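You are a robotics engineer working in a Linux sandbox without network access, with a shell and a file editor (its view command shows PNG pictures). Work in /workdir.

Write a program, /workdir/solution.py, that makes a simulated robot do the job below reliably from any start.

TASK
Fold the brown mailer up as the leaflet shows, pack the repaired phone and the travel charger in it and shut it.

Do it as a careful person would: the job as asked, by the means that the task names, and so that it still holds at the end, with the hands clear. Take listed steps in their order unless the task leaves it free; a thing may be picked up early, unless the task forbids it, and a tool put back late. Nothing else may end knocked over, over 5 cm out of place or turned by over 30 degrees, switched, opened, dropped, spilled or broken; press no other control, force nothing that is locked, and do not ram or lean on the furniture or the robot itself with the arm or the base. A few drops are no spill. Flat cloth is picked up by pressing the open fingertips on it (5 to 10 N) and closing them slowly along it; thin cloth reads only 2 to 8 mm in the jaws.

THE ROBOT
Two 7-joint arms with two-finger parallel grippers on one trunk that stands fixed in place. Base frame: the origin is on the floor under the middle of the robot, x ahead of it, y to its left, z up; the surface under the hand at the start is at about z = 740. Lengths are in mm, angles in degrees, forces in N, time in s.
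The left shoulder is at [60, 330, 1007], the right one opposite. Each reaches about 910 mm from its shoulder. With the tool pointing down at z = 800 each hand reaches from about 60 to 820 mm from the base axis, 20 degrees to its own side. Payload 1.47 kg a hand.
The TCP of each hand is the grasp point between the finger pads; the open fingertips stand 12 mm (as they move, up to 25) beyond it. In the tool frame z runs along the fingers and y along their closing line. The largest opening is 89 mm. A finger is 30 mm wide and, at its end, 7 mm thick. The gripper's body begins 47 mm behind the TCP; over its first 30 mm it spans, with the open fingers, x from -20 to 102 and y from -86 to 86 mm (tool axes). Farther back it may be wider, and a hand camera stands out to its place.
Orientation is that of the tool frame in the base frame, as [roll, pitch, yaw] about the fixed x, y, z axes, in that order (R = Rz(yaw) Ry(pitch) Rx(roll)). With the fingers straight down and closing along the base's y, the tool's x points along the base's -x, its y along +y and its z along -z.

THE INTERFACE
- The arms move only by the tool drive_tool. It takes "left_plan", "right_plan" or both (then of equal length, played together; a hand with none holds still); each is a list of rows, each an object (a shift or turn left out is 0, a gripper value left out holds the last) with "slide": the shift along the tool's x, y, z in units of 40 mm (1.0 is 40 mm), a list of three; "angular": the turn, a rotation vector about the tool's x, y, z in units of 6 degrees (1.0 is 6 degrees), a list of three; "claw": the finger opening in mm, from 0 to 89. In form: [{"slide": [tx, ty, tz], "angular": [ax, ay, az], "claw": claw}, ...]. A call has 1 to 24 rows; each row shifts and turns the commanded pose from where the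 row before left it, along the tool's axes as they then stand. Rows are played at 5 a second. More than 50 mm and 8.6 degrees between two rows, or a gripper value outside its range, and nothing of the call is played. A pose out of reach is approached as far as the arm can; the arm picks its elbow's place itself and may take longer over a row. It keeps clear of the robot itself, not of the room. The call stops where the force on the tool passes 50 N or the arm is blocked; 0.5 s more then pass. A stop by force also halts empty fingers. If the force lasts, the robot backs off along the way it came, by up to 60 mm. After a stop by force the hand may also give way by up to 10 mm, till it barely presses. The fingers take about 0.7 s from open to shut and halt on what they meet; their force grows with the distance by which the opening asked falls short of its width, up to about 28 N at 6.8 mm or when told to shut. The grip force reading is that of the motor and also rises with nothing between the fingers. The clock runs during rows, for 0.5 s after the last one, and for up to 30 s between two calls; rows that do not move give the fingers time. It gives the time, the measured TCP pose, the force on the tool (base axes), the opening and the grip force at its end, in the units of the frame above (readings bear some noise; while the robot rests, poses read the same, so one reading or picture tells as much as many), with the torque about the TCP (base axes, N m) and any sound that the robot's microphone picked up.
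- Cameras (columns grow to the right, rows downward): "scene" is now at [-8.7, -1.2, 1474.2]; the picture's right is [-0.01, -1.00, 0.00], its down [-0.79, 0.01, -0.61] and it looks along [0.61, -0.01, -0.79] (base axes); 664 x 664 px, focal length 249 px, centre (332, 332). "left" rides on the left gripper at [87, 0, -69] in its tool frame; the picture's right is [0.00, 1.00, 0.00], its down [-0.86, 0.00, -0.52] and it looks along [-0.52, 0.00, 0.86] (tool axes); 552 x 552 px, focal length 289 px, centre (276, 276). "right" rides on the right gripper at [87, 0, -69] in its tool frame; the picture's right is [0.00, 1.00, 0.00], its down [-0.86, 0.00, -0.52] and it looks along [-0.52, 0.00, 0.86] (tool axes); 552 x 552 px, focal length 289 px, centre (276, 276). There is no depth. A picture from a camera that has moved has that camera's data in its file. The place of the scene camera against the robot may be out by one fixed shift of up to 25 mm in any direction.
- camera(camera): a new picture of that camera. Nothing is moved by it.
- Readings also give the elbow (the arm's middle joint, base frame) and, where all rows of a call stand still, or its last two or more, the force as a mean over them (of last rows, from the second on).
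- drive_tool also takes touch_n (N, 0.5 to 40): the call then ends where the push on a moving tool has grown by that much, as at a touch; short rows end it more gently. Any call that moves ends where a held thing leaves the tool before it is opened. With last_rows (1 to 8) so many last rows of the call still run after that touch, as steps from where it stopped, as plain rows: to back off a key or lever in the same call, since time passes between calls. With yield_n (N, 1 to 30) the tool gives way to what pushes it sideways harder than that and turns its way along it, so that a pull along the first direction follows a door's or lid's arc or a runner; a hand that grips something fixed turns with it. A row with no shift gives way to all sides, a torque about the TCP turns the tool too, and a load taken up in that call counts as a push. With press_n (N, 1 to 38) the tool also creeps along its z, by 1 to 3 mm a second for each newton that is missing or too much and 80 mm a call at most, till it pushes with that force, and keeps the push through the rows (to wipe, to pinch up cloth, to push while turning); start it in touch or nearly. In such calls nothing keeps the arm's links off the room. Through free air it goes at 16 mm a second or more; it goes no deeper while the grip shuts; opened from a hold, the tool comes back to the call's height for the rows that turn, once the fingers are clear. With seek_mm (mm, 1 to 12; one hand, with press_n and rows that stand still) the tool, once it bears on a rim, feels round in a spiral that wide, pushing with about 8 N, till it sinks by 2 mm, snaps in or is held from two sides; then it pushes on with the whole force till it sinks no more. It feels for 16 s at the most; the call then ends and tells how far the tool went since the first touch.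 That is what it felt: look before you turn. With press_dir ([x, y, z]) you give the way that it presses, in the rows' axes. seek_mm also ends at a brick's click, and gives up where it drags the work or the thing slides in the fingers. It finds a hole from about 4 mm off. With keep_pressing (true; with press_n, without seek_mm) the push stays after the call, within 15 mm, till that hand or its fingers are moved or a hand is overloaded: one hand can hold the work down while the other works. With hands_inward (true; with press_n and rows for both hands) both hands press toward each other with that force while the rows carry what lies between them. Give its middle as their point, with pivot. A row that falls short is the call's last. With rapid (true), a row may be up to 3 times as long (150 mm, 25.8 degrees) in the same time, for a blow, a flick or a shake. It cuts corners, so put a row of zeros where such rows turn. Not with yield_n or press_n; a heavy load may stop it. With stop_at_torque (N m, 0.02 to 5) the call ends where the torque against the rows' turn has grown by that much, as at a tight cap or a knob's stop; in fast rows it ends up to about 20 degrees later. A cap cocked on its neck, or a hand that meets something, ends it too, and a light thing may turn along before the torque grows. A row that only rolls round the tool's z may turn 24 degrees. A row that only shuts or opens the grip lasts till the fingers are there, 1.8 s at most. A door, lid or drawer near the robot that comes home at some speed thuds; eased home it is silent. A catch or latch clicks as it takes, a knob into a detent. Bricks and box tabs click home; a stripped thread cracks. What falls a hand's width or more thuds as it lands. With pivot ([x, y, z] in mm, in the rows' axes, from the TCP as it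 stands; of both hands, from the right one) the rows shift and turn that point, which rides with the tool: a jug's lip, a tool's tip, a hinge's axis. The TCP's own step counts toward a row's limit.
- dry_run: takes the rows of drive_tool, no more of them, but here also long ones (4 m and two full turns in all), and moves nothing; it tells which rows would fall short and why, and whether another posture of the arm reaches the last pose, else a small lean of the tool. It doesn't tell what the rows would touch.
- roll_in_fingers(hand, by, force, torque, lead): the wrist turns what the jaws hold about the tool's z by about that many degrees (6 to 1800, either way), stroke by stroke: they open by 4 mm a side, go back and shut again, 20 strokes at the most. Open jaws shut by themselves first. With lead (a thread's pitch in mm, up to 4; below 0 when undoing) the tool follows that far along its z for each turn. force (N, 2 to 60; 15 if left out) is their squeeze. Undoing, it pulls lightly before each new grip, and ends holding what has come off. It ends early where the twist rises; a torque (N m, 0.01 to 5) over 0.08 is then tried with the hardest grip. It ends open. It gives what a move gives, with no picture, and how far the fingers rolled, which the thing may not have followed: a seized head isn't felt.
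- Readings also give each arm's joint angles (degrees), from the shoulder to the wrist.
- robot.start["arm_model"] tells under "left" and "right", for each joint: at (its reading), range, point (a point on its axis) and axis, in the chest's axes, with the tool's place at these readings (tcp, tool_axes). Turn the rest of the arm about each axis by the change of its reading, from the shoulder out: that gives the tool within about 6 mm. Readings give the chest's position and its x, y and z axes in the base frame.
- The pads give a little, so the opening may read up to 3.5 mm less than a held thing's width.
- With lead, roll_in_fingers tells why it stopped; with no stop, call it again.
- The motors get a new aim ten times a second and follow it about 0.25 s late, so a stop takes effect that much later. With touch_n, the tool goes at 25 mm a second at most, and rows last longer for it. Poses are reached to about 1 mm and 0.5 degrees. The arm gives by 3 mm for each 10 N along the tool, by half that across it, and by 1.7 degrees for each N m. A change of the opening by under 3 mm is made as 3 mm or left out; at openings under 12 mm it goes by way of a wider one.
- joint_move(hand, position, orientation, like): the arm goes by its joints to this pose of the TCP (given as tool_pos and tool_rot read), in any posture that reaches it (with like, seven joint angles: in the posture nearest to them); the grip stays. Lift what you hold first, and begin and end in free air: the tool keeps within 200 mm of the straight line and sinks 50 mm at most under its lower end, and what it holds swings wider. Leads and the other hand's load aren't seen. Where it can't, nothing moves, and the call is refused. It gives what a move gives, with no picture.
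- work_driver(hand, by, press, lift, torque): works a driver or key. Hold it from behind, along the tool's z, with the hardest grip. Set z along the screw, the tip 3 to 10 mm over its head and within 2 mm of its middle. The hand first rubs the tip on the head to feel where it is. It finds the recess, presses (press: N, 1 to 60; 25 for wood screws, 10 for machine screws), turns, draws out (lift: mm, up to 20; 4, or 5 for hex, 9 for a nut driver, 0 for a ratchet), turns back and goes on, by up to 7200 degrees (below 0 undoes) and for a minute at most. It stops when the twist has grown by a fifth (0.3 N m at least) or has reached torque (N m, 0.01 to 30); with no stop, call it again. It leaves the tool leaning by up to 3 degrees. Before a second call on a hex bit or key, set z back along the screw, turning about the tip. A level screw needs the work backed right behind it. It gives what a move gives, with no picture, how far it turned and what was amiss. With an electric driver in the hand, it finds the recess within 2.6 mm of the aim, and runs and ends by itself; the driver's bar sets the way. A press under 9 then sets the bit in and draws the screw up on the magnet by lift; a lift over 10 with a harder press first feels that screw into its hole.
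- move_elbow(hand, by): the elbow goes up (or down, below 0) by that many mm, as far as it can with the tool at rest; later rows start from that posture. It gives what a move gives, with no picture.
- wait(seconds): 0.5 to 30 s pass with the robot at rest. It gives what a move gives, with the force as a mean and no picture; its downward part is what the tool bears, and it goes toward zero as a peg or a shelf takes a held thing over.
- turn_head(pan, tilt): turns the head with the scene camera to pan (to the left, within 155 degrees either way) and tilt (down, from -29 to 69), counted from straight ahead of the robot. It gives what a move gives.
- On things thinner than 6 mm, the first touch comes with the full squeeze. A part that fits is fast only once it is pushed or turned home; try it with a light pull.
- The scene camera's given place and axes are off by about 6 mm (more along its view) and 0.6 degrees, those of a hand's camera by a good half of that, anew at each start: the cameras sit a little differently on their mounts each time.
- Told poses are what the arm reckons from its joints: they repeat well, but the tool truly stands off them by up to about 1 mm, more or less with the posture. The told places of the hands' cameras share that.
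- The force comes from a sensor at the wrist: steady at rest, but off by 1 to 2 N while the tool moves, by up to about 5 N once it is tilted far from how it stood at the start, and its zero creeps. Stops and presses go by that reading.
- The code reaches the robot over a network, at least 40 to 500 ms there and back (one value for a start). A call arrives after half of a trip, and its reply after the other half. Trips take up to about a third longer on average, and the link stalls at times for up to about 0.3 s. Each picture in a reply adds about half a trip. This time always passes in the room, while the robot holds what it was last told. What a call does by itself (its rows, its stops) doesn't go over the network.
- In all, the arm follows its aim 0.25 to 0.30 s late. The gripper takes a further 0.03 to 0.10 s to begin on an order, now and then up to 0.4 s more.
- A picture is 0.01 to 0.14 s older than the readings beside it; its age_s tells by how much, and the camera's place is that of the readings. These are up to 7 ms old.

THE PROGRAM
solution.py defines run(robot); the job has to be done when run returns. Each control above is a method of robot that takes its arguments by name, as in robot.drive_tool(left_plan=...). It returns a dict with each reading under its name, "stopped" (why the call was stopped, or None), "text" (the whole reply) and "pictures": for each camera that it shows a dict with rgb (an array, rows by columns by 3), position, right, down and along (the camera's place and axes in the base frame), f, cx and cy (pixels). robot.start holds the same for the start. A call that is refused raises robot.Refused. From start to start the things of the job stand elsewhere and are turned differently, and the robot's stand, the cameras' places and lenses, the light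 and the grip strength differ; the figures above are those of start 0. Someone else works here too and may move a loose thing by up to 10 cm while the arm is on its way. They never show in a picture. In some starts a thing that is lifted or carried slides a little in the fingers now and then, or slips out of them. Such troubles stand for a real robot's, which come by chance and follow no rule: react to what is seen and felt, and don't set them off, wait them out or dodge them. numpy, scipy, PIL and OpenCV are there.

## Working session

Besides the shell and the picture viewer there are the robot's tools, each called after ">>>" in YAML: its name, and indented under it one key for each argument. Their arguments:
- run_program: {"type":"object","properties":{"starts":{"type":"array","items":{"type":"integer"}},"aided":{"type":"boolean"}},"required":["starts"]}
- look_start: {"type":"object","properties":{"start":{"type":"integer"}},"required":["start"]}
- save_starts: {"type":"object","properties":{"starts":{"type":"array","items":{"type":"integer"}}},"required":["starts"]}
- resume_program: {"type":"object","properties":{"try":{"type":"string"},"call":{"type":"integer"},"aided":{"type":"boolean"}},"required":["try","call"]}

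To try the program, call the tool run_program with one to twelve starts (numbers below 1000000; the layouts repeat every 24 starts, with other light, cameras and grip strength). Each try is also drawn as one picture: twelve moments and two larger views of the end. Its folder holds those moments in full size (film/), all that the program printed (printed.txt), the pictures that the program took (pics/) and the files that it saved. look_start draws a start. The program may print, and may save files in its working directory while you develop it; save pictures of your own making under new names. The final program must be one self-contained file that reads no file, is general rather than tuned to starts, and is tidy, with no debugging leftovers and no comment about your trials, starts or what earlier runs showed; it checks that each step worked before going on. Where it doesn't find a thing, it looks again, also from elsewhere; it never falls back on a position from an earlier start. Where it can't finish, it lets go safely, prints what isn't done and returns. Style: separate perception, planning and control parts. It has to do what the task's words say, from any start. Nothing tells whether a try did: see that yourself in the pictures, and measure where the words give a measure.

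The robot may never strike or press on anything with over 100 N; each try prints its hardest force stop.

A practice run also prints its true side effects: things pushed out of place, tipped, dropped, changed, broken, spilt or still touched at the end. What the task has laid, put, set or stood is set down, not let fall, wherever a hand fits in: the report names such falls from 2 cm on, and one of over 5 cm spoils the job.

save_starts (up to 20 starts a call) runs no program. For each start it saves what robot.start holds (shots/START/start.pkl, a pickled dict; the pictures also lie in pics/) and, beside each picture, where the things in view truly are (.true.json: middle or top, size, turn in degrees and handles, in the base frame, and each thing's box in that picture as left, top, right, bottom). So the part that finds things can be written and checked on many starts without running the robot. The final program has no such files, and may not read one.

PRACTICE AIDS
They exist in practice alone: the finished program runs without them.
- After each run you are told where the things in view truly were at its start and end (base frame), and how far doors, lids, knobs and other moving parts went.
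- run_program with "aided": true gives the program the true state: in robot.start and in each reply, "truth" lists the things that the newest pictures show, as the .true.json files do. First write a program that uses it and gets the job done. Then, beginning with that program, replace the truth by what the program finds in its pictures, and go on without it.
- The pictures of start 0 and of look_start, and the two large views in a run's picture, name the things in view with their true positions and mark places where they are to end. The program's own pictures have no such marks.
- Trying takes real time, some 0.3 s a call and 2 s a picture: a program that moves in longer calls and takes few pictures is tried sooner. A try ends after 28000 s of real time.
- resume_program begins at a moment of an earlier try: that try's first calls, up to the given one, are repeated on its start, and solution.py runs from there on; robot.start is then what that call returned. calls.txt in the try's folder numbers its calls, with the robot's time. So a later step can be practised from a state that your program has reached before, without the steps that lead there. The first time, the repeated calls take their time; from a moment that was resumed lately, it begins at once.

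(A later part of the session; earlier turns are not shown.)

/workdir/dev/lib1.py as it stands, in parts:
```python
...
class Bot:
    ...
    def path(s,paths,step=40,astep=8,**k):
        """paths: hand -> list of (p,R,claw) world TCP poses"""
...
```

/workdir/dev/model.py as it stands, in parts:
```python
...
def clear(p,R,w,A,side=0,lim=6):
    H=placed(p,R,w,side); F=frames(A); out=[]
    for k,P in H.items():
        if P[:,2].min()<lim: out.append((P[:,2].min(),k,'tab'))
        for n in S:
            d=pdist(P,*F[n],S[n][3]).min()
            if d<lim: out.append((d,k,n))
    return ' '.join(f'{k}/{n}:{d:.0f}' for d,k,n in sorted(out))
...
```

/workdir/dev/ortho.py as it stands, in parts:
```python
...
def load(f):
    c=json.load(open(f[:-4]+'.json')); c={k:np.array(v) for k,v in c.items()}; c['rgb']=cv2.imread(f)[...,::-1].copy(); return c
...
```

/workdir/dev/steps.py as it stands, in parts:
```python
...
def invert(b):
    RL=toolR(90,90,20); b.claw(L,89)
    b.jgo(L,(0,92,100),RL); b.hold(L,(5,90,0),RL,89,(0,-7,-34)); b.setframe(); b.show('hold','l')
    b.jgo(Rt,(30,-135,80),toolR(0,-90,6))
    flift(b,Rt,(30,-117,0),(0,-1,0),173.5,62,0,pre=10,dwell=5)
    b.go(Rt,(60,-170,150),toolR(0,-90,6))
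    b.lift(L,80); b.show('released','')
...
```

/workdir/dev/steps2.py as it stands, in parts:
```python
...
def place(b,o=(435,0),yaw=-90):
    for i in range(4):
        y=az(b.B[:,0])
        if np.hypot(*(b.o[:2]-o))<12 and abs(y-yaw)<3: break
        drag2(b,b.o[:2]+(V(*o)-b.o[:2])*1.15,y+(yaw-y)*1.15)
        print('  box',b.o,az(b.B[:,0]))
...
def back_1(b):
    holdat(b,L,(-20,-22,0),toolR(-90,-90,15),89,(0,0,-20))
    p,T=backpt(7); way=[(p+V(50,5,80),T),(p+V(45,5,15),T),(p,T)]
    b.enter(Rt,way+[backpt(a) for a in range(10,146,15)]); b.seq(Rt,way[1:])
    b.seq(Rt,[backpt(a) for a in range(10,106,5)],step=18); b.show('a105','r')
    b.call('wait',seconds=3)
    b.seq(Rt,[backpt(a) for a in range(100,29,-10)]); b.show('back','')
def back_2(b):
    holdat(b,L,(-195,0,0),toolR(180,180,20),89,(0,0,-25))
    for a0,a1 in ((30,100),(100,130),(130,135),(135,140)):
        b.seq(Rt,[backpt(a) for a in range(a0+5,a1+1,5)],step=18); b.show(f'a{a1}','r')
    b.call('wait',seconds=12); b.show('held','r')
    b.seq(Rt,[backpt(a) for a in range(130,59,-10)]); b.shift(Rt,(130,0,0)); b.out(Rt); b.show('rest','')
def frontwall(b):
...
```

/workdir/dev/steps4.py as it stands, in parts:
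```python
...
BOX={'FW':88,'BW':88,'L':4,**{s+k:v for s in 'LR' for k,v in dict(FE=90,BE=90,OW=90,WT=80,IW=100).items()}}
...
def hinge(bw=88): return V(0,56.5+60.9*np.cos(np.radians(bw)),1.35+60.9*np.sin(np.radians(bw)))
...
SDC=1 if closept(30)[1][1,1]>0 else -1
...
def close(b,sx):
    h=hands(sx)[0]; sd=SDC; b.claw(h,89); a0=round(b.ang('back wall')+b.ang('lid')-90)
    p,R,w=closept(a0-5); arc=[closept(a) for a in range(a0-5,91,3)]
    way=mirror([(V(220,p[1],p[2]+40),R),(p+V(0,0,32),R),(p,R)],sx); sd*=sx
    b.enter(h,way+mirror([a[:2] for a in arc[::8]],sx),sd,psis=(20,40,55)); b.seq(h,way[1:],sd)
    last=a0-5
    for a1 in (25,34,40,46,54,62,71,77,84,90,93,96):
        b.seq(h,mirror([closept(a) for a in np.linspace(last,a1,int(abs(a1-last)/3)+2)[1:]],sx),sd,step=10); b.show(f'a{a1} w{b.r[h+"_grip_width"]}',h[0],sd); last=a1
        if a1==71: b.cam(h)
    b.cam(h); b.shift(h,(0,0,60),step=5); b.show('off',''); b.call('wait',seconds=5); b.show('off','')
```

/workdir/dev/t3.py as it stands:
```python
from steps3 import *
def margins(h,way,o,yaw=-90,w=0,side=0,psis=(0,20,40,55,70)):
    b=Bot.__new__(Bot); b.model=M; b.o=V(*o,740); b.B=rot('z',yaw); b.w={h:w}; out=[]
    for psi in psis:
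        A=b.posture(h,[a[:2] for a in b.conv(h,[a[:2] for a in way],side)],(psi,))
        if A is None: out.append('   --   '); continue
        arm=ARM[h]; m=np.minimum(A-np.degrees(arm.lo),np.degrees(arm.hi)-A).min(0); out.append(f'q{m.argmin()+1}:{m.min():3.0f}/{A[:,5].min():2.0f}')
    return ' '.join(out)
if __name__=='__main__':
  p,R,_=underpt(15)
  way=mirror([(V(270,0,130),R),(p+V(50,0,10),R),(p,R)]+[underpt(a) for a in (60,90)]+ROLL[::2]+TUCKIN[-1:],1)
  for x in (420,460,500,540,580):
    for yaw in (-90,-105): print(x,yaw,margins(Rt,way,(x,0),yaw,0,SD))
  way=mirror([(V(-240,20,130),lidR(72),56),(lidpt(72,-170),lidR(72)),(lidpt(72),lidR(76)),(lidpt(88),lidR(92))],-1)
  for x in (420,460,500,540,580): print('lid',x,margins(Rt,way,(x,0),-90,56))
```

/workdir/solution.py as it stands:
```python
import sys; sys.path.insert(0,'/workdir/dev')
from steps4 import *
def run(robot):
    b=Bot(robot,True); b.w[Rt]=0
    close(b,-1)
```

>>> resume_program:
  try: "053_start9"
  call: 447
  aided: true

```text
start 9: the program ran to its end; ended at 747 s after 22 calls; force stops 0; side effects: mailer lid is still touched; mailer right roll is still touched; picture: runs/055_start9/film.png
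truly, at the start (base frame, mm): brown mailer middle [566.0, 38.0, 741.0], turned -69.0 degrees; repaired phone middle [728.0, -282.0, 748.0], turned 112.0 degrees; brown mailer inside top [569.0, 40.0, 743.0], turned -69.0 degrees; travel charger middle [763.0, -177.0, 750.0], turned -32.0 degrees; brown mailer left front ear middle [443.0, 120.0, 741.0], turned to -0.0 degrees (shut 90.0, open 0.0); brown mailer left wall top middle [508.0, 191.0, 741.0], turned to 0.0 degrees (shut 90.0, open 0.0); brown mailer left inner wall middle [496.0, 222.0, 741.0], turned to 0.0 degrees (shut 90.0, open 0.0); brown mailer left outer wall middle [520.0, 159.0, 741.0], turned to -0.0 degrees (shut 90.0, open 0.0); brown mailer front wall middle [485.0, 8.0, 741.0], turned to 0.0 degrees (shut 90.0, open 0.0); brown mailer left back ear middle [603.0, 181.0, 741.0], turned to 0.0 degrees (shut 90.0, open 0.0); brown mailer right front ear middle [528.0, -104.0, 741.0], turned to -0.0 degrees (shut 90.0, open 0.0); brown mailer back wall middle [647.0, 69.0, 741.0], turned to -0.0 degrees (shut 90.0, open 0.0); brown mailer left lid wing middle [688.0, 202.0, 741.0], turned to 0.0 degrees (shut 90.0, open 0.0); brown mailer right inner wall middle [635.0, -145.0, 741.0], turned to 0.0 degrees (shut 90.0, open 0.0); brown mailer right wall top middle [624.0, -114.0, 741.0], turned to 0.0 degrees (shut 90.0, open 0.0); brown mailer lid middle [727.0, 100.0, 741.0], turned to -0.0 degrees (shut 90.0, open 0.0)
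truly, at the end (base frame, mm): brown mailer middle [467.0, 2.0, 741.0], turned -90.0 degrees; repaired phone middle [728.0, -282.0, 748.0], turned 112.0 degrees; travel charger middle [763.0, -177.0, 750.0], turned -32.0 degrees; brown mailer tuck flap middle [412.0, 2.0, 851.0], turned to 72.4 degrees (shut 90.0, open 0.0); brown mailer right wall top middle [467.0, -93.0, 803.0], turned to 80.1 degrees (shut 90.0, open 0.0); brown mailer right lid wing middle [464.0, -86.0, 817.0], turned to 88.7 degrees (shut 90.0, open 0.0); brown mailer right outer wall middle [467.0, -97.0, 772.0], turned to 90.1 degrees (shut 90.0, open 0.0); brown mailer right inner wall middle [467.0, -90.0, 774.0], turned to 99.1 degrees (shut 90.0, open 0.0); brown mailer lid middle [478.0, 2.0, 835.0], turned to 52.7 degrees (shut 90.0, open 0.0); brown mailer front wall middle [411.0, 2.0, 772.0], turned to 90.6 degrees (shut 90.0, open 0.0); brown mailer left lid wing middle [464.0, 89.0, 817.0], turned to 88.1 degrees (shut 90.0, open 0.0); brown mailer left wall top middle [467.0, 97.0, 803.0], turned to 81.2 degrees (shut 90.0, open 0.0); brown mailer left inner wall middle [467.0, 93.0, 774.0], turned to 98.1 degrees (shut 90.0, open 0.0); brown mailer left outer wall middle [467.0, 100.0, 772.0], turned to 89.6 degrees (shut 90.0, open 0.0); brown mailer back wall middle [523.0, 1.0, 772.0], turned to 91.2 degrees (shut 90.0, open 0.0)
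truly, parts that move: brown mailer left front ear turns from 90 (shut) to 0 (open) degrees: -0 at the start, -0 to 89.5 on the way, 89.5 at the end; brown mailer left wall top turns from 90 (shut) to 0 (open) degrees: 0 at the start, 0 to 81.2 on the way, 81.2 at the end; brown mailer left inner wall turns from 90 (shut) to 0 (open) degrees: 0 at the start, 0 to 98.1 on the way, 98.1 at the end; brown mailer left outer wall turns from 90 (shut) to 0 (open) degrees: -0 at the start, -0 to 89.6 on the way, 89.6 at the end; brown mailer front wall turns from 90 (shut) to 0 (open) degrees: 0 at the start, 0 to 91.3 on the way, 90.6 at the end; brown mailer left back ear turns from 90 (shut) to 0 (open) degrees: 0 at the start, 0 to 0 on the way, 0 at the end; brown mailer right front ear turns from 90 (shut) to 0 (open) degrees: -0 at the start, -0 to 89.8 on the way, 89.7 at the end; brown mailer back wall turns from 90 (shut) to 0 (open) degrees: -0 at the start, -0 to 91.3 on the way, 91.2 at the end
[7] a25 w88.7 l[ -9.4  24.4 134.4] F[-0.7  1.3  0.6]   RWT=80 ROW=90 RIW=99 RLW=88 FW=90 BW=91 L=23 TF=84 LLW=87 LIW=98 LWT=81 LFE=90 LOW=90
[8] a34 w83.2 l[ -9.   14.3 127.7] F[0.2 2.  0.8]   L=31
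[9] a40 w75.2 l[ -9.4   9.4 122.5] F[-0.1  1.3  1.7]   L=37
[10] a46 w65.2 l[ -9.5   9.1 122.1] F[-1.5  2.8  6. ]   TF=92
[11] a54 w61.2 l[ -9.2  10.6 122.6] F[-4.2 -1.7 14.6]   L=36 TF=100
[12] a62 w61.9 l[ -9.3   3.8 115.3] F[-4.9 -1.8 14.2]   L=44 TF=99 LLW=88
[13] a71 w64.0 l[ -9.2  -2.4 107. ] F[-4.5 -3.5 14.9]   BW=90 L=53 TF=95
[15] a77 w66.9 l[ -9.6 -14.6  81.4] F[0.1 2.1 1.2]   RLW=89 L=74 TF=83 LLW=89 RFE=90
[16] a84 w66.9 l[ -9.7 -16.4  73.2] F[-1.   0.3  2.5]   L=81 TF=76
[17] a90 w67.6 l[ -9.7 -16.6  68.1] F[-2.4 -0.6  6.7]   FW=91 L=85 TF=67
[18] a93 w68.8 l[ -9.7 -14.5  67.1] F[-3.3  0.4 10.3]   TF=61
[19] a96 w69.9 l[ -9.5 -12.6  66.2] F[-3.7  1.2 13.8]   L=86 TF=57
[21] off   BW=91 L=53 TF=72 LLW=88
[22] off
```

```bash
cd /workdir/dev; cat >> steps4.py <<'E'
def closept(a):
    K=hinge(90); s=I(a,(-45,0,32,42,54),(92,88,95,95,74)); psi=I(a,(-45,0,32,42,54,70,90),(-15,-8,-4,0,12,24,20))
    T=rot('x',a); R=rot('x',psi)@aim(sph(0,0),V(-1,0,0)); p=K+T@V(10,1.35,s)
    apex=K+T@V(0,0,109.8)
    if a<psi: p=apex+T@V(10,1.35,0)+R[:,2]*(109.8-s)
    return p,R,float(I(a,(33,42,71,77),(89,38,38,66)))
E
sed -i 's/for a1 in (25,34,40,46,54,62,71,77,84,90,93,96)/for a1 in (33,42,48,54,62,71,77,84,90,93,96)/' steps4.py
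cat > t4.py <<'E'
from steps4 import *
from t3 import margins
for a in (30,33,36,39,42,45,48,51,54,58,62,66,71,74,77,82,90):
    p,R,w=closept(a); A={**BOX,'BW':90,'RLW':88,'LLW':88,'L':a,'TF':I(a,(45,54,56,70,72,90),(78,116,116,110,102,91))}
    print(a,p,round(w),clear(p,R,w,A,SDC,10),'tip',on(A,'TF',0,281.5))
E
python t4.py
```

```text
30 [ 10.   10.4 144.8] 89 tip+/L:-0 fin+/L:6 fin+/TF:8 tip+/TF:8 tip [  0.  -50.  140.6]
33 [ 10.    5.9 142.7] 89 tip+/L:-0 fin+/L:7 fin+/TF:9 tip+/TF:9 tip [  0.  -54.  134.9]
36 [ 10.    1.8 139.9] 72 tip+/L:-0 fin+/L:7 fin+/TF:9 tip+/TF:9 tip [  0.  -57.6 129. ]
39 [ 10.   -2.2 136.9] 55 tip+/L:-0 fin+/L:7 fin+/TF:9 tip+/TF:9 tip [  0.  -61.  122.9]
42 [ 10.   -6.1 133.8] 38 tip+/L:-0 tip-/TF:3 fin+/L:7 fin+/TF:10 tip+/TF:10 tip [  0.  -64.  116.7]
45 [ 10.   -6.  126.7] 38 tip-/TF:-1 tip+/L:-0 fin+/L:7 fin-/TF:8 tip [  0.  -66.7 110.3]
48 [ 10.   -5.4 119.8] 38 tip-/TF:-1 tip+/L:-0 fin-/TF:7 fin+/L:7 tip [  0.  -61.   94.9]
51 [ 10.   -4.2 113.2] 38 tip-/TF:-0 tip+/L:-0 fin-/TF:6 fin+/L:7 tip [  0.  -52.3  82.4]
54 [ 10.   -2.6 106.8] 38 tip+/L:-0 tip-/TF:1 fin-/TF:5 fin+/L:7 tip [  0.  -41.8  73.3]
58 [ 10.   -5.5 102.6] 38 tip+/L:-0 tip-/TF:1 fin-/TF:5 fin+/L:8 tip [  0.  -43.1  66.5]
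62 [10.  -8.2 98.2] 38 tip+/L:-0 tip-/TF:0 fin-/TF:5 fin+/L:8 tip [  0.  -44.8  59.7]
66 [ 10.  -10.6  93.6] 38 tip-/TF:-0 tip+/L:-0 fin-/TF:4 fin+/L:8 tip [  0.  -46.   52.7]
71 [ 10.  -13.   87.6] 38 tip-/TF:-1 tip+/L:-0 fin-/TF:3 tip-/FW:8 fin+/L:8 fin-/L:9 tip [  0.  -50.2  43.8]
74 [ 10.  -14.3  83.9] 52 tip+/L:-0 tip-/FW:2 fin+/L:9 tip-/TF:9 tip [  0.  -54.   38.4]
77 [ 10.  -15.3  80.2] 66 tip+/L:-0 fin+/L:9 tip [  0.  -54.3  32.8]
82 [ 10.  -16.6  73.9] 66 tip+/L:-0 fin+/L:10 tip [  0.  -54.2  23.3]
90 [ 10.  -17.5  63.6] 66 tip+/L:-0 tip [  0.  -52.4   8. ]
```

>>> resume_program:
  try: "053_start9"
  call: 447
  aided: true

```text
start 9: the program ran to its end; ended at 745 s after 21 calls; force stops 0; side effects: mailer right roll is still touched; picture: runs/056_start9/film.png
truly, at the start (base frame, mm): brown mailer middle [566.0, 38.0, 741.0], turned -69.0 degrees; repaired phone middle [728.0, -282.0, 748.0], turned 112.0 degrees; brown mailer inside top [569.0, 40.0, 743.0], turned -69.0 degrees; travel charger middle [763.0, -177.0, 750.0], turned -32.0 degrees; brown mailer left front ear middle [443.0, 120.0, 741.0], turned to -0.0 degrees (shut 90.0, open 0.0); brown mailer left wall top middle [508.0, 191.0, 741.0], turned to 0.0 degrees (shut 90.0, open 0.0); brown mailer left inner wall middle [496.0, 222.0, 741.0], turned to 0.0 degrees (shut 90.0, open 0.0); brown mailer left outer wall middle [520.0, 159.0, 741.0], turned to -0.0 degrees (shut 90.0, open 0.0); brown mailer front wall middle [485.0, 8.0, 741.0], turned to 0.0 degrees (shut 90.0, open 0.0); brown mailer left back ear middle [603.0, 181.0, 741.0], turned to 0.0 degrees (shut 90.0, open 0.0); brown mailer right front ear middle [528.0, -104.0, 741.0], turned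 to -0.0 degrees (shut 90.0, open 0.0); brown mailer back wall middle [647.0, 69.0, 741.0], turned to -0.0 degrees (shut 90.0, open 0.0); brown mailer left lid wing middle [688.0, 202.0, 741.0], turned to 0.0 degrees (shut 90.0, open 0.0); brown mailer right inner wall middle [635.0, -145.0, 741.0], turned to 0.0 degrees (shut 90.0, open 0.0); brown mailer right wall top middle [624.0, -114.0, 741.0], turned to 0.0 degrees (shut 90.0, open 0.0); brown mailer lid middle [727.0, 100.0, 741.0], turned to -0.0 degrees (shut 90.0, open 0.0)
truly, at the end (base frame, mm): brown mailer middle [466.0, 2.0, 741.0], turned -89.0 degrees; repaired phone middle [728.0, -282.0, 748.0], turned 112.0 degrees; travel charger middle [763.0, -177.0, 750.0], turned -32.0 degrees; brown mailer right wall top middle [467.0, -93.0, 803.0], turned to 80.1 degrees (shut 90.0, open 0.0); brown mailer right outer wall middle [467.0, -96.0, 772.0], turned to 90.0 degrees (shut 90.0, open 0.0); brown mailer right lid wing middle [467.0, -85.0, 778.0], turned to 89.1 degrees (shut 90.0, open 0.0); brown mailer right inner wall middle [467.0, -89.0, 774.0], turned to 99.1 degrees (shut 90.0, open 0.0); brown mailer lid middle [466.0, 2.0, 800.0], turned to 91.1 degrees (shut 90.0, open 0.0); brown mailer front wall middle [409.0, 2.0, 772.0], turned to 89.2 degrees (shut 90.0, open 0.0); brown mailer tuck flap middle [412.0, 2.0, 771.0], turned to 88.5 degrees (shut 90.0, open 0.0); brown mailer left wall top middle [465.0, 97.0, 803.0], turned to 81.2 degrees (shut 90.0, open 0.0); brown mailer left inner wall middle [465.0, 94.0, 774.0], turned to 98.1 degrees (shut 90.0, open 0.0); brown mailer left outer wall middle [465.0, 101.0, 772.0], turned to 89.6 degrees (shut 90.0, open 0.0); brown mailer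 back wall middle [522.0, 3.0, 772.0], turned to 91.2 degrees (shut 90.0, open 0.0)
truly, parts that move: brown mailer left front ear turns from 90 (shut) to 0 (open) degrees: -0 at the start, -0 to 89.5 on the way, 89.5 at the end; brown mailer left wall top turns from 90 (shut) to 0 (open) degrees: 0 at the start, 0 to 81.2 on the way, 81.2 at the end; brown mailer left inner wall turns from 90 (shut) to 0 (open) degrees: 0 at the start, 0 to 98.1 on the way, 98.1 at the end; brown mailer left outer wall turns from 90 (shut) to 0 (open) degrees: -0 at the start, -0 to 89.6 on the way, 89.6 at the end; brown mailer front wall turns from 90 (shut) to 0 (open) degrees: 0 at the start, 0 to 89.9 on the way, 89.2 at the end; brown mailer left back ear turns from 90 (shut) to 0 (open) degrees: 0 at the start, 0 to 0 on the way, 0 at the end; brown mailer right front ear turns from 90 (shut) to 0 (open) degrees: -0 at the start, -0 to 89.7 on the way, 89.7 at the end; brown mailer back wall turns from 90 (shut) to 0 (open) degrees: -0 at the start, -0 to 91.3 on the way, 91.2 at the end
[7] a33 w88.7 l[-10.5   5.3 143.1] F[0.5 0.9 0.3]   RWT=80 ROW=90 RIW=99 RLW=88 FW=90 BW=91 L=31 TF=84 LLW=87 LIW=98 LWT=81 LFE=90 LOW=90
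[8] a42 w38.8 l[-10.   -5.9 134.5] F[-0.4  0.4  2. ] box[-0. -1.] 1  L=39
[9] a48 w37.2 l[ -9.5  -7.1 120.6] F[-0.  -0.7  3.1] box[-0. -1.] 1  L=45 TF=94 LLW=88
[10] a54 w36.9 l[ -9.6  -4.5 107.9] F[ 0.4 -2.   3.2] box[-0. -1.] 1  L=52 TF=114
[11] a62 w37.6 l[-9.6 -9.1 99.1] F[-0.2 -1.5  2.9] box[-0. -1.] 1  L=59 TF=115
[12] a71 w38.0 l[ -9.5 -13.6  89.2] F[ 0.7 -0.2  2.6] box[-0. -1.] 1  RLW=89 L=68 TF=113
[14] a77 w66.9 l[-10.8 -13.8  82.1] F[0.2 2.6 1.9] box[-0. -1.] 1  L=73 TF=102 LLW=89 RFE=90
[15] a84 w66.3 l[-10.6 -17.   71.7] F[0.2 0.8 1.7] box[-0. -1.] 1  L=82 TF=97
[16] a90 w66.3 l[-10.5 -17.8  64.9] F[-0.6 -0.1  2.7] box[-0. -1.] 1  FW=89 L=87 TF=92
[17] a93 w66.3 l[-10.5 -17.8  61.4] F[-1.  -0.1  2.8] box[-0. -1.] 1  L=90 TF=90
[18] a96 w67.3 l[-10.6 -16.5  60. ] F[-2.7 -0.9  6.6] box[-0. -1.] 1  L=91 TF=88
[20] off box[-0. -1.] 1  
[21] off box[-0. -1.] 1
```

```bash
cd /workdir; cat runs/034_start9/solution.py; echo ----; cat runs/037_start9/solution.py; echo ----; cat runs/038_start9/solution.py; echo ---; cut -c1-200 runs/037_start9/printed.txt; python - <<'E'
import json,glob
for s in range(24):
    T={t['name']:t for t in (lambda j: j if isinstance(j,list) else j.get('things',j))(json.load(open(f'/workdir/shots/{s}/pics/000_scene.true.json')))}
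    f=lambda n:(T[n]['centre'][:2],T[n]['yaw']) if n in T else None
    print(s,f('brown mailer'),T['brown mailer'].get('size'),f('repaired phone'),f('travel charger'))
E
```

```text
import sys; sys.path.insert(0,'/workdir/dev')
from steps2 import *
def run(robot):
    b=Bot(robot,True); b.dbg=1
    back_2(b); print('CP',b.n)
    frontwall(b); print('CP',b.n)
    holdbase(b,1); ears(b,1); print('CP',b.n)
    b.out(Rt); b.lift(L,5); b.shift(L,b.B.T@-b.cmd[L][1][:,2]*80); b.out(L)
    holdbase(b,-1); ears(b,-1); print('CP',b.n)
    b.cam('scene')
----
import sys; sys.path.insert(0,'/workdir/dev')
from steps2 import *
def run(robot):
    b=Bot(robot,True); h=Rt; u=V(0,-1,0); R=toolR(0,-90,6); sd=1 if R[:,1]@u>0 else -1
    b.w[h]=50
    for k,(fz,step,amax) in enumerate([(None,7,13),(1.5,7,13),(1.5,7,13),(1.5,14,13),(5,7,13),(5,14,13),(0.5,7,13),(5,7,88)]):
        if fz is not None:
            e=V(45,-117,0)
            b.seq(h,[(e+u*12+V(0,0,14),R),(e+u*8+V(0,0,6),R)],sd); b.sync(h,False); b.tare(h)
            b.go(h,e+u*7+V(0,0,-5),R,None,sd,touch_n=2,step=2)
            b.shift(h,-u*9+V(0,0,-.5),step=5)
            b.push(h,-u*12+V(0,0,-fz),6,1.0)
        b.show(f'pre {fz} {step}',h[0],sd)
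        p=b.where(h,sd,True); r=60.5-6.6; c=p-u*r; n=int(np.ceil(r*np.radians(amax)/step))
        b.seq(h,[(pol(c,r,a,u),R) for a in np.linspace(0,amax,n+1)[1:]],sd); b.show('  lifted',h[0],sd); print('   ',b.ang('front wall'),b.r['right_grip_width'])
        b.seq(h,[(pol(c,r+22,amax,u),R)],sd)
----
import sys; sys.path.insert(0,'/workdir/dev')
from steps2 import *
def run(robot):
    b=Bot(robot,True)
    frontpush(b); print('CP',b.n)
    b.out(Rt)
    holdbase(b,1); ears(b,1); print('CP',b.n)
    b.out(Rt); clear_hand(b,L)
    holdbase(b,-1,(5,0,-30)); ears(b,-1); b.cam('scene'); b.show('ears'); print('CP',b.n)
    sidelift(b,-1); print('CP',b.n)
    roll(b,-1)
---
[2] pre None 7 r[  46.2 -117.     0.4] F[  0.2 -10.4   1.6]   BW=79 LBE=-1 L=5
[3]   lifted r[  46.5 -115.5   12. ] F[-1.  -8.1 -2. ]   FW=12
    11.5 51.7
[10] pre 1.5 7 r[  44.8 -116.6    0.5] F[ -0.  -11.8   2.3]   FW=0
[11]   lifted r[  45.1 -115.1   12. ] F[-0.8 -8.  -1.6]   FW=11
    10.6 52.1
[18] pre 1.5 7 r[  45.4 -116.2    0.7] F[ -0.1 -11.4   1.5]   FW=0
[19]   lifted r[  45.4 -114.4   13.1] F[-2.3 -8.1 -1.5]   FW=12
    11.9 52.1
[28] pre 1.5 14 r[  45.3 -115.8    0.6] F[ -0.3 -11.7   1.3]   FW=0
[29]   lifted r[  45.7 -114.    11.8] F[-1.  -9.5 -1.5] box[0. 1.] 1  FW=11
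    10.8 52.4
[39] pre 5 7 r[  45.5 -115.4    0.6] F[ -0.4 -11.8   3.7] box[0. 1.] 1  FW=0
[40]   lifted r[  45.7 -114.    10.7] F[-2.2 -9.3 -1.9] box[0. 1.] 1  FW=10
    9.8 52.4
[48] pre 5 14 r[  45.4 -115.     0.5] F[ -0.7 -12.1   4.1] box[0. 1.] 1  FW=0
[49]   lifted r[  46.2 -113.7   10.6] F[-2.2 -8.6 -1.7] box[0. 1.] 1  FW=10
    9.5 52.4
[57] pre 0.5 7 r[  46.  -114.5    0.5] F[ -0.8 -12.3   0.2] box[0. 1.] 1  FW=0
[58]   lifted r[  46.4 -113.2   11.8] F[ -1.5 -10.   -1.6] box[0. 1.] 1  FW=11
    10.6 52.1
[66] pre 5 7 r[  44.6 -114.4    0.6] F[ -0.9 -12.    4.6] box[0. 1.] 1  FW=0
[67]   lifted r[ 44.6 -55.9  59.6] F[ 0.6 -3.4  8.7] box[1. 2.] 1  FW=90 TF=1
    89.5 50.7
0 ([533.0, 178.0], 130.0) [196.0, 113.0, 3.0] ([510.0, -195.0], 122.0) ([642.0, -246.0], -57.0)
1 ([632.0, 253.0], 73.0) [196.0, 113.0, 3.0] ([464.0, -83.0], -96.0) ([638.0, -163.0], 82.0)
2 ([570.0, 177.0], 158.0) [196.0, 113.0, 3.0] ([485.0, -219.0], -79.0) ([681.0, -76.0], -15.0)
3 ([529.0, 218.0], 60.0) [196.0, 113.0, 3.0] ([509.0, -77.0], -32.0) ([723.0, 188.0], 41.0)
4 ([612.0, 110.0], 50.0) [196.0, 113.0, 3.0] ([668.0, -153.0], 25.0) ([818.0, -129.0], -115.0)
5 ([643.0, 255.0], 60.0) [196.0, 113.0, 3.0] ([718.0, -128.0], 142.0) ([526.0, -1.0], -27.0)
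6 ([436.0, 89.0], 153.0) [196.0, 113.0, 3.0] ([682.0, -110.0], -14.0) ([586.0, -128.0], 127.0)
7 ([639.0, 150.0], 92.0) [196.0, 113.0, 3.0] ([558.0, -204.0], -59.0) ([534.0, -80.0], 42.0)
8 ([643.0, 116.0], 52.0) [196.0, 113.0, 3.0] ([458.0, -85.0], -96.0) ([714.0, -131.0], 28.0)
9 ([566.0, 38.0], -69.0) [196.0, 113.0, 3.0] ([728.0, -282.0], 112.0) ([763.0, -177.0], -32.0)
10 ([638.0, 250.0], 89.0) [196.0, 113.0, 3.0] ([514.0, -142.0], -24.0) ([747.0, -53.0], -27.0)
11 ([576.0, 214.0], 14.0) [196.0, 113.0, 3.0] ([495.0, -155.0], 116.0) ([727.0, -194.0], 8.0)
12 ([623.0, 78.0], 29.0) [196.0, 113.0, 3.0] ([699.0, -265.0], -5.0) ([714.0, -73.0], -22.0)
13 ([628.0, 87.0], 118.0) [196.0, 113.0, 3.0] ([601.0, -320.0], -55.0) ([741.0, -281.0], 93.0)
14 ([600.0, 158.0], -2.0) [196.0, 113.0, 3.0] ([523.0, -145.0], 114.0) ([669.0, -191.0], -179.0)
15 ([589.0, 95.0], 13.0) [196.0, 113.0, 3.0] ([648.0, -198.0], 149.0) ([540.0, -352.0], 40.0)
16 ([627.0, 138.0], 15.0) [196.0, 113.0, 3.0] ([494.0, -167.0], 52.0) ([646.0, -129.0], -176.0)
17 ([631.0, 375.0], 51.0) [196.0, 113.0, 3.0] ([668.0, -3.0], -71.0) ([791.0, -143.0], -4.0)
18 ([573.0, 185.0], 62.0) [196.0, 113.0, 3.0] ([702.0, -280.0], -57.0) ([662.0, -112.0], 51.0)
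19 ([571.0, 170.0], -11.0) [196.0, 113.0, 3.0] ([443.0, -127.0], -176.0) ([693.0, -82.0], 12.0)
20 ([629.0, 130.0], 67.0) [196.0, 113.0, 3.0] ([584.0, -138.0], 101.0) ([654.0, -297.0], 128.0)
21 ([476.0, 113.0], -106.0) [196.0, 113.0, 3.0] ([597.0, -118.0], -150.0) ([696.0, -123.0], 169.0)
22 ([519.0, -28.0], 53.0) [196.0, 113.0, 3.0] ([657.0, -266.0], -173.0) ([747.0, -335.0], -50.0)
23 ([528.0, 207.0], 126.0) [196.0, 113.0, 3.0] ([535.0, -122.0], -58.0) ([734.0, -118.0], 59.0)
```

```bash
cd /workdir; cat runs/033_start9/solution.py; cat > solution.py <<'E'
import sys; sys.path.insert(0,'/workdir/dev')
from steps4 import *
def run(robot):
    b=Bot(robot)
    place(b,(435,0 if b.o[1]<80 else 60)); invert(b); back_1(b); back_2(b); frontwall(b)
E
```

```text
import sys; sys.path.insert(0,'/workdir/dev')
from steps2 import *
def run(robot):
    b=Bot(robot)
    place(b,(425,0)); invert(b); b.claw(Rt,0); print('CP',b.n)
    backwall(b); print('CP',b.n)
    frontwall(b); print('CP',b.n)
    b.lift(L,100); holdbase(b,1); ears(b,1); print('CP',b.n)
    b.lift(L,100); b.shift(L,(-100,0,0)); holdbase(b,-1); ears(b,-1); print('CP',b.n)
    b.cam('scene')
```

>>> run_program:
  starts: [33,57,21]
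  aided: true

```text
start 33: the program ran to its end; ended at 201 s after 100 calls; force stops 0; side effects: mailer is still touched; picture: runs/057_start33/film.png
truly, at the start (base frame, mm): brown mailer middle [566.0, 38.0, 741.0], turned -69.0 degrees; repaired phone middle [728.0, -282.0, 748.0], turned 112.0 degrees; brown mailer inside top [569.0, 40.0, 743.0], turned -69.0 degrees; travel charger middle [763.0, -177.0, 750.0], turned -32.0 degrees; brown mailer left front ear middle [443.0, 120.0, 741.0], turned to -0.0 degrees (shut 90.0, open 0.0); brown mailer left outer wall middle [520.0, 159.0, 741.0], turned to -0.0 degrees (shut 90.0, open 0.0); brown mailer left wall top middle [508.0, 191.0, 741.0], turned to 0.0 degrees (shut 90.0, open 0.0); brown mailer left inner wall middle [496.0, 222.0, 741.0], turned to 0.0 degrees (shut 90.0, open 0.0); brown mailer front wall middle [485.0, 8.0, 741.0], turned to 0.0 degrees (shut 90.0, open 0.0); brown mailer right inner wall middle [635.0, -145.0, 741.0], turned to 0.0 degrees (shut 90.0, open 0.0); brown mailer left back ear middle [603.0, 181.0, 741.0], turned to 0.0 degrees (shut 90.0, open 0.0); brown mailer right wall top middle [624.0, -114.0, 741.0], turned to 0.0 degrees (shut 90.0, open 0.0); brown mailer right front ear middle [528.0, -104.0, 741.0], turned to -0.0 degrees (shut 90.0, open 0.0); brown mailer right outer wall middle [611.0, -82.0, 741.0], turned to -0.0 degrees (shut 90.0, open 0.0); brown mailer back wall middle [647.0, 69.0, 741.0], turned to -0.0 degrees (shut 90.0, open 0.0); brown mailer left lid wing middle [688.0, 202.0, 741.0], turned to 0.0 degrees (shut 90.0, open 0.0)
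truly, at the end (base frame, mm): brown mailer middle [431.0, 2.0, 741.0], turned -89.0 degrees; repaired phone middle [728.0, -282.0, 748.0], turned 112.0 degrees; brown mailer inside top [435.0, 2.0, 743.0], turned -89.0 degrees; travel charger middle [763.0, -177.0, 750.0], turned -32.0 degrees; brown mailer back wall middle [493.0, 3.0, 772.0], turned to 79.7 degrees (shut 90.0, open 0.0); brown mailer left outer wall middle [429.0, 131.0, 742.0], turned to 0.0 degrees (shut 90.0, open 0.0); brown mailer left back ear middle [491.0, 122.0, 770.0], turned to -1.0 degrees (shut 90.0, open 0.0); brown mailer front wall middle [344.0, 0.0, 742.0], turned to 0.7 degrees (shut 90.0, open 0.0); brown mailer left wall top middle [428.0, 164.0, 742.0], turned to -0.1 degrees (shut 90.0, open 0.0); brown mailer left front ear middle [343.0, 120.0, 742.0], turned to 0.2 degrees (shut 90.0, open 0.0); brown mailer lid middle [507.0, 3.0, 856.0], turned to 1.3 degrees (shut 90.0, open 0.0); brown mailer left lid wing middle [505.0, 112.0, 856.0], turned to 0.2 degrees (shut 90.0, open 0.0); brown mailer right front ear middle [347.0, -120.0, 742.0], turned to 0.0 degrees (shut 90.0, open 0.0); brown mailer left inner wall middle [428.0, 198.0, 742.0], turned to 0.0 degrees (shut 90.0, open 0.0); brown mailer right back ear middle [495.0, -117.0, 770.0], turned to -1.0 degrees (shut 90.0, open 0.0); brown mailer right outer wall middle [433.0, -127.0, 742.0], turned to 0.0 degrees (shut 90.0, open 0.0)
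truly, parts that move: brown mailer left front ear turns from 90 (shut) to 0 (open) degrees: -0 at the start, -0 to 0.2 on the way, 0.2 at the end; brown mailer left outer wall turns from 90 (shut) to 0 (open) degrees: -0 at the start, -0 to 2.4 on the way, 0 at the end; brown mailer left wall top turns from 90 (shut) to 0 (open) degrees: 0 at the start, -0.2 to 0 on the way, -0.1 at the end; brown mailer left inner wall turns from 90 (shut) to 0 (open) degrees: 0 at the start, 0 to 0.2 on the way, 0 at the end; brown mailer front wall turns from 90 (shut) to 0 (open) degrees: 0 at the start, 0 to 8 on the way, 0.7 at the end; brown mailer right inner wall turns from 90 (shut) to 0 (open) degrees: 0 at the start, 0 to 0.1 on the way, 0.1 at the end; brown mailer left back ear turns from 90 (shut) to 0 (open) degrees: 0 at the start, -4.8 to 0.1 on the way, -1 at the end; brown mailer right wall top turns from 90 (shut) to 0 (open) degrees: 0 at the start, -0.1 to 0 on the way, -0.1 at the end
[8] pressed l[-229.5   68.9    2.4] F[-1.3 -5.  13.5] r[125.8 228.7   2.4] F[ 2.9 -5.8 13.5] box[-51.9 148. ] 24  
[10] dragged l[-196.4    7.2    2.3] F[-5.3  4.2 14.3] r[192.9   9.    2.5] F[ 0.   6.5 14.1] box[-0.5 32.7] 6  
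[11] up box[ 0.7 29.7] 5  
  box [445.  -8. 740.] -88.0
[20] pressed l[-185.8    3.5    2.3] F[-2.2 -5.4 14.9] r[204.1  19.8   2.4] F[ 1.5 -6.  13.8] box[ 8.1 11.5] 3  
[21] dragged l[-191.     4.3    2.5] F[ 4.9 -0.4 13.6] r[196.    7.8   2.4] F[ 4.3  5.1 13.8] box[4.2 8.5] 1  
[22] up box[3.2 6.5] 1  
  box [440.  -2. 740.] -89.00000000000001
[32] hold l[ 3.5 88.7  6.5] F[-1.2  6.3 33.3]   
[40] preload r[  29.2 -116.8    0.4] F[-0.5 -9.9  2.4]   
[42] lifted r[ 29.3 -23.9 153.9] F[ 2.5 -5.5  7.1] box[ 0.5 27. ] 0 tilt59 LOW=2 FW=8 ROW=2 BW=59
[43] off box[0.1 3. ] 0 tilt20 FW=1 BW=20
[46] released box[-1.1 -3. ] 0 tilt21 LOW=1 ROW=1
[57] hold l[-20.  -21.7   6.1] F[-1.2 -0.4 21. ] box[-1.1 -7. ] 0  
[60] a105 r[ 63.    8.4 187. ] F[-1.   4.1  2.1]   BW=104 L=9 RLW=1 TF=8
[62] back   BW=53 L=1 TF=1
[76] hold l[-194.5    0.1    7.1] F[-0.2 -0.8 25.1] box[-2. -1.] 0  LOW=0 ROW=0
[77] a100 r[ 63.1  22.4 188.4] F[-0.5  1.   0.2]   BW=106 L=6
[78] a130 r[ 62.7 -66.5 147.2] F[-0.7  1.   0.5]   
[79] a135 r[ 63.  -78.5 136.5] F[-0.8  1.5  0.6]   LBE=-1 L=10 TF=2
[80] a140 r[ 62.3 -89.7 123.9] F[-1.   1.4  0.7]   LBE=-2 L=14 TF=3
[81] held r[ 62.5 -89.9 123.8] F[-1.3  0.5  1.3]   LBE=-5 L=13
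[84] rest   LBE=-1 BW=80 L=1 RBE=-1 TF=2
[98] hold l[-43.9  12.4   2.3] F[-1.7  5.6 35.7] box[-1. -2.] 0  
  SHORT right hand out of reach, approached as far as the arm can: row 5 (row 5: the arm would meet the other arm; short by 4.0 mm and 0.0 degrees) [[31.4, -10.0, 17.7, 147.0, -2.1, 38.8, 139.4]]

start 57: the program ran to its end; ended at 183 s after 98 calls; force stops 0; side effects: mailer is still touched; picture: runs/057_start57/film.png
truly, at the start (base frame, mm): brown mailer middle [566.0, 38.0, 741.0], turned -69.0 degrees; repaired phone middle [728.0, -282.0, 748.0], turned 112.0 degrees; brown mailer inside top [569.0, 40.0, 743.0], turned -69.0 degrees; travel charger middle [763.0, -177.0, 750.0], turned -32.0 degrees; brown mailer left front ear middle [443.0, 120.0, 741.0], turned to -0.0 degrees (shut 90.0, open 0.0); brown mailer left wall top middle [508.0, 191.0, 741.0], turned to 0.0 degrees (shut 90.0, open 0.0); brown mailer left outer wall middle [520.0, 159.0, 741.0], turned to -0.0 degrees (shut 90.0, open 0.0); brown mailer left inner wall middle [496.0, 222.0, 741.0], turned to 0.0 degrees (shut 90.0, open 0.0); brown mailer front wall middle [485.0, 8.0, 741.0], turned to 0.0 degrees (shut 90.0, open 0.0); brown mailer left back ear middle [603.0, 181.0, 741.0], turned to 0.0 degrees (shut 90.0, open 0.0); brown mailer right front ear middle [528.0, -104.0, 741.0], turned to -0.0 degrees (shut 90.0, open 0.0); brown mailer back wall middle [647.0, 69.0, 741.0], turned to -0.0 degrees (shut 90.0, open 0.0); brown mailer left lid wing middle [688.0, 202.0, 741.0], turned to 0.0 degrees (shut 90.0, open 0.0); brown mailer right inner wall middle [635.0, -145.0, 741.0], turned to 0.0 degrees (shut 90.0, open 0.0); brown mailer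 right wall top middle [624.0, -114.0, 741.0], turned to 0.0 degrees (shut 90.0, open 0.0); brown mailer lid middle [727.0, 100.0, 741.0], turned to -0.0 degrees (shut 90.0, open 0.0)
truly, at the end (base frame, mm): brown mailer middle [431.0, 1.0, 741.0], turned -89.0 degrees; repaired phone middle [728.0, -282.0, 748.0], turned 112.0 degrees; brown mailer inside top [435.0, 1.0, 743.0], turned -89.0 degrees; travel charger middle [763.0, -177.0, 750.0], turned -32.0 degrees; brown mailer back wall middle [493.0, 2.0, 772.0], turned to 79.8 degrees (shut 90.0, open 0.0); brown mailer left outer wall middle [429.0, 130.0, 742.0], turned to 0.0 degrees (shut 90.0, open 0.0); brown mailer left back ear middle [491.0, 122.0, 770.0], turned to -1.0 degrees (shut 90.0, open 0.0); brown mailer front wall middle [345.0, -1.0, 742.0], turned to 0.6 degrees (shut 90.0, open 0.0); brown mailer left wall top middle [428.0, 164.0, 742.0], turned to -0.0 degrees (shut 90.0, open 0.0); brown mailer left front ear middle [343.0, 119.0, 742.0], turned to 0.2 degrees (shut 90.0, open 0.0); brown mailer lid middle [507.0, 3.0, 856.0], turned to 1.3 degrees (shut 90.0, open 0.0); brown mailer left lid wing middle [505.0, 112.0, 856.0], turned to 0.2 degrees (shut 90.0, open 0.0); brown mailer right front ear middle [348.0, -120.0, 742.0], turned to 0.0 degrees (shut 90.0, open 0.0); brown mailer left inner wall middle [427.0, 197.0, 742.0], turned to 0.0 degrees (shut 90.0, open 0.0); brown mailer right back ear middle [496.0, -118.0, 770.0], turned to -1.0 degrees (shut 90.0, open 0.0); brown mailer right outer wall middle [434.0, -128.0, 742.0], turned to 0.0 degrees (shut 90.0, open 0.0)
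truly, parts that move: brown mailer left front ear turns from 90 (shut) to 0 (open) degrees: -0 at the start, -0 to 0.2 on the way, 0.2 at the end; brown mailer left wall top turns from 90 (shut) to 0 (open) degrees: 0 at the start, -0.1 to 0 on the way, -0 at the end; brown mailer left outer wall turns from 90 (shut) to 0 (open) degrees: -0 at the start, -0 to 2.4 on the way, 0 at the end; brown mailer left inner wall turns from 90 (shut) to 0 (open) degrees: 0 at the start, 0 to 0.1 on the way, 0 at the end; brown mailer front wall turns from 90 (shut) to 0 (open) degrees: 0 at the start, 0 to 8.7 on the way, 0.6 at the end; brown mailer left back ear turns from 90 (shut) to 0 (open) degrees: 0 at the start, -4.9 to 0.1 on the way, -1 at the end; brown mailer right front ear turns from 90 (shut) to 0 (open) degrees: -0 at the start, -0 to -0 on the way, 0 at the end; brown mailer back wall turns from 90 (shut) to 0 (open) degrees: -0 at the start, -0 to 106.8 on the way, 79.8 at the end
[8] pressed l[-230.2   68.6    2.4] F[-1.7 -6.4 14.6] r[126.3 228.5   2.4] F[ 2.9 -6.5 14.7] box[-51.9 148. ] 24  
[10] dragged l[-196.8    7.2    2.6] F[-5.3  5.2 12.5] r[192.8   8.4   2.7] F[ 1.5  6.4 14.2] box[-0.5 32.7] 5  
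[11] up box[ 0.7 29.7] 5  
  box [445.  -8. 740.] -88.0
[20] pressed l[-185.5    3.9    2.4] F[-2.5 -5.9 14.6] r[203.8  19.3   2.8] F[ 2.8 -6.3 13.8] box[ 9.1 11.5] 2  
[21] dragged l[-190.8    4.1    2.6] F[ 3.7  0.8 13.5] r[196.2   7.7   2.6] F[ 5.8  5.5 13.8] box[4.2 7.5] 1  
[22] up box[3.2 6.5] 1  
  box [440.  -2. 740.] -89.00000000000001
[32] hold l[ 3.3 89.6  6.5] F[-1.4  5.5 35. ]   
[40] preload r[  29.9 -116.6    0.7] F[  0.  -10.2   2.9]   
[42] lifted r[ 29.9 -23.6 154.4] F[ 2.  -6.4  9.5] box[-0.5 27. ] 0 tilt59 LOW=2 FW=9 BW=59 ROW=2
[43] off box[0.1 3. ] 0 tilt20 FW=1 BW=20
[46] released box[-2.1 -3. ] 0 tilt20 LOW=1 ROW=1
[56] hold l[-19.  -22.2   6.3] F[-0.8 -0.2 18.4] box[-2.1 -7. ] 0  LOW=0 ROW=0
[59] a105 r[ 62.4   9.  186.7] F[-0.5  4.   1.8] box[ 1. -0.] 0  BW=104 L=9 TF=8 RLW=1
[61] back box[ 1. -0.] 0  BW=53 L=1 TF=1
[75] hold l[-194.8    0.1    7.3] F[-0.5 -1.  25.4] box[-2. -2.] 0  BW=52
[76] a100 r[ 63.4  22.  188.6] F[ 0.1  0.7 -0.5]   BW=107 L=6
[77] a130 r[ 63.4 -66.2 146.8] F[0.5 1.  0.4]   
[78] a135 r[ 64.2 -78.1 136. ] F[0.2 1.1 0.5]   LBE=-1 L=11 TF=2
[79] a140 r[ 63.8 -89.5 123.6] F[0.2 0.8 1.1]   LBE=-2 L=14 TF=3
[80] held r[ 64.1 -89.5 123.7] F[ 0.2 -0.2  1.5]   LBE=-5 L=13
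[83] rest   LBE=-1 BW=80 L=1 TF=2 RBE=-1
[96] hold l[-43.3  12.2   2.4] F[-1.5  6.  32.2] box[-0. -1.] 0  
  SHORT right hand out of reach, approached as far as the arm can: row 5 (row 5: the arm would meet the other arm; short by 4.0 mm and 0.0 degrees) [[30.4, -10.4, 18.4, 147.3, -1.6, 38.7, 138.9]]

start 21: the program ran to its end; ended at 51 s after 30 calls; force stops 0; side effects: mailer front is still touched; mailer back is still touched; picture: runs/057_start21/film.png
truly, at the start (base frame, mm): brown mailer middle [476.0, 113.0, 741.0], turned -106.0 degrees; repaired phone middle [597.0, -118.0, 748.0], turned -150.0 degrees; brown mailer inside top [480.0, 112.0, 743.0], turned -106.0 degrees; travel charger middle [696.0, -123.0, 750.0], turned 169.0 degrees; brown mailer left outer wall middle [512.0, 237.0, 741.0], turned to -0.0 degrees (shut 90.0, open 0.0); brown mailer left wall top middle [521.0, 270.0, 741.0], turned to 0.0 degrees (shut 90.0, open 0.0); brown mailer left front ear middle [427.0, 252.0, 741.0], turned to -0.0 degrees (shut 90.0, open 0.0); brown mailer left inner wall middle [531.0, 302.0, 741.0], turned to 0.0 degrees (shut 90.0, open 0.0); brown mailer left back ear middle [592.0, 205.0, 741.0], turned to 0.0 degrees (shut 90.0, open 0.0); brown mailer front wall middle [393.0, 137.0, 741.0], turned to 0.0 degrees (shut 90.0, open 0.0); brown mailer back wall middle [560.0, 89.0, 741.0], turned to -0.0 degrees (shut 90.0, open 0.0); brown mailer left lid wing middle [673.0, 170.0, 741.0], turned to 0.0 degrees (shut 90.0, open 0.0); brown mailer lid middle [642.0, 65.0, 741.0], turned to -0.0 degrees (shut 90.0, open 0.0); brown mailer right outer wall middle [440.0, -11.0, 741.0], turned to -0.0 degrees (shut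 90.0, open 0.0); brown mailer right front ear middle [360.0, 22.0, 741.0], turned to -0.0 degrees (shut 90.0, open 0.0); brown mailer right back ear middle [525.0, -26.0, 741.0], turned to 0.0 degrees (shut 90.0, open 0.0)
truly, at the end (base frame, mm): brown mailer middle [468.0, 65.0, 790.0], turned -91.0 degrees; repaired phone middle [594.0, -121.0, 748.0], turned -147.0 degrees; brown mailer inside top [472.0, 65.0, 787.0], turned -91.0 degrees; travel charger middle [696.0, -123.0, 750.0], turned 169.0 degrees; brown mailer back wall middle [529.0, 63.0, 742.0], turned to 57.5 degrees (shut 90.0, open 0.0); brown mailer front wall middle [426.0, 66.0, 865.0], turned to 8.1 degrees (shut 90.0, open 0.0); brown mailer lid middle [614.0, 61.0, 742.0], turned to 0.4 degrees (shut 90.0, open 0.0); brown mailer right front ear middle [423.0, -54.0, 864.0], turned to 0.0 degrees (shut 90.0, open 0.0); brown mailer right back ear middle [524.0, -56.0, 742.0], turned to -0.0 degrees (shut 90.0, open 0.0); brown mailer left back ear middle [531.0, 183.0, 742.0], turned to 0.0 degrees (shut 90.0, open 0.0); brown mailer right lid wing middle [612.0, -48.0, 742.0], turned to 0.1 degrees (shut 90.0, open 0.0); brown mailer left lid wing middle [618.0, 171.0, 742.0], turned to 0.2 degrees (shut 90.0, open 0.0); brown mailer right outer wall middle [466.0, -64.0, 790.0], turned to 2.3 degrees (shut 90.0, open 0.0); brown mailer left outer wall middle [473.0, 194.0, 790.0], turned to 2.3 degrees (shut 90.0, open 0.0); brown mailer left front ear middle [429.0, 186.0, 864.0], turned to 0.0 degrees (shut 90.0, open 0.0); brown mailer tuck flap middle [696.0, 59.0, 742.0], turned to -0.0 degrees (shut 90.0, open 0.0)
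truly, parts that move: brown mailer left outer wall turns from 90 (shut) to 0 (open) degrees: -0 at the start, -0 to 2.4 on the way, 2.3 at the end; brown mailer left wall top turns from 90 (shut) to 0 (open) degrees: 0 at the start, -0.1 to 0 on the way, -0.1 at the end; brown mailer left front ear turns from 90 (shut) to 0 (open) degrees: -0 at the start, -0 to -0 on the way, 0 at the end; brown mailer left inner wall turns from 90 (shut) to 0 (open) degrees: 0 at the start, 0 to 0.1 on the way, 0.1 at the end; brown mailer left back ear turns from 90 (shut) to 0 (open) degrees: 0 at the start, 0 to 0.1 on the way, 0 at the end; brown mailer front wall turns from 90 (shut) to 0 (open) degrees: 0 at the start, 0 to 8.1 on the way, 8.1 at the end; brown mailer back wall turns from 90 (shut) to 0 (open) degrees: -0 at the start, -0 to 57.5 on the way, 57.5 at the end; brown mailer left lid wing turns from 90 (shut) to 0 (open) degrees: 0 at the start, 0 to 0.2 on the way, 0.2 at the end
[8] pressed l[-244.3  111.3    2.1] F[-0.7 -7.  14.9] r[126.1 -11.5   2.7] F[ 3.6 -5.4 13.5] box[-58.9  49.7] -18  
[9] dragged l[-195.9    8.3    2.4] F[-4.2  5.6 14. ] r[191.    2.    2.7] F[-3.4 -2.1 11.7] box[-13.4  13.7] -4  
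[10] up box[-13.5  11.7] -3  
  box [440.  66. 740.] -91.0
[20] hold l[ 4.9 87.8  6.4] F[-0.9  5.8 32. ]   
[28] preload r[  29.4 -117.     0.3] F[-0.6 -9.5  2.7]   
  SHORT right hand out of reach, approached as far as the arm can: row 2 (row 2: the arm would meet the other arm; short by 3.0 mm and 0.0 degrees) [[38.5, 11.1, 7.4, 112.9, -6.8, 52.8, 140.6]]
```

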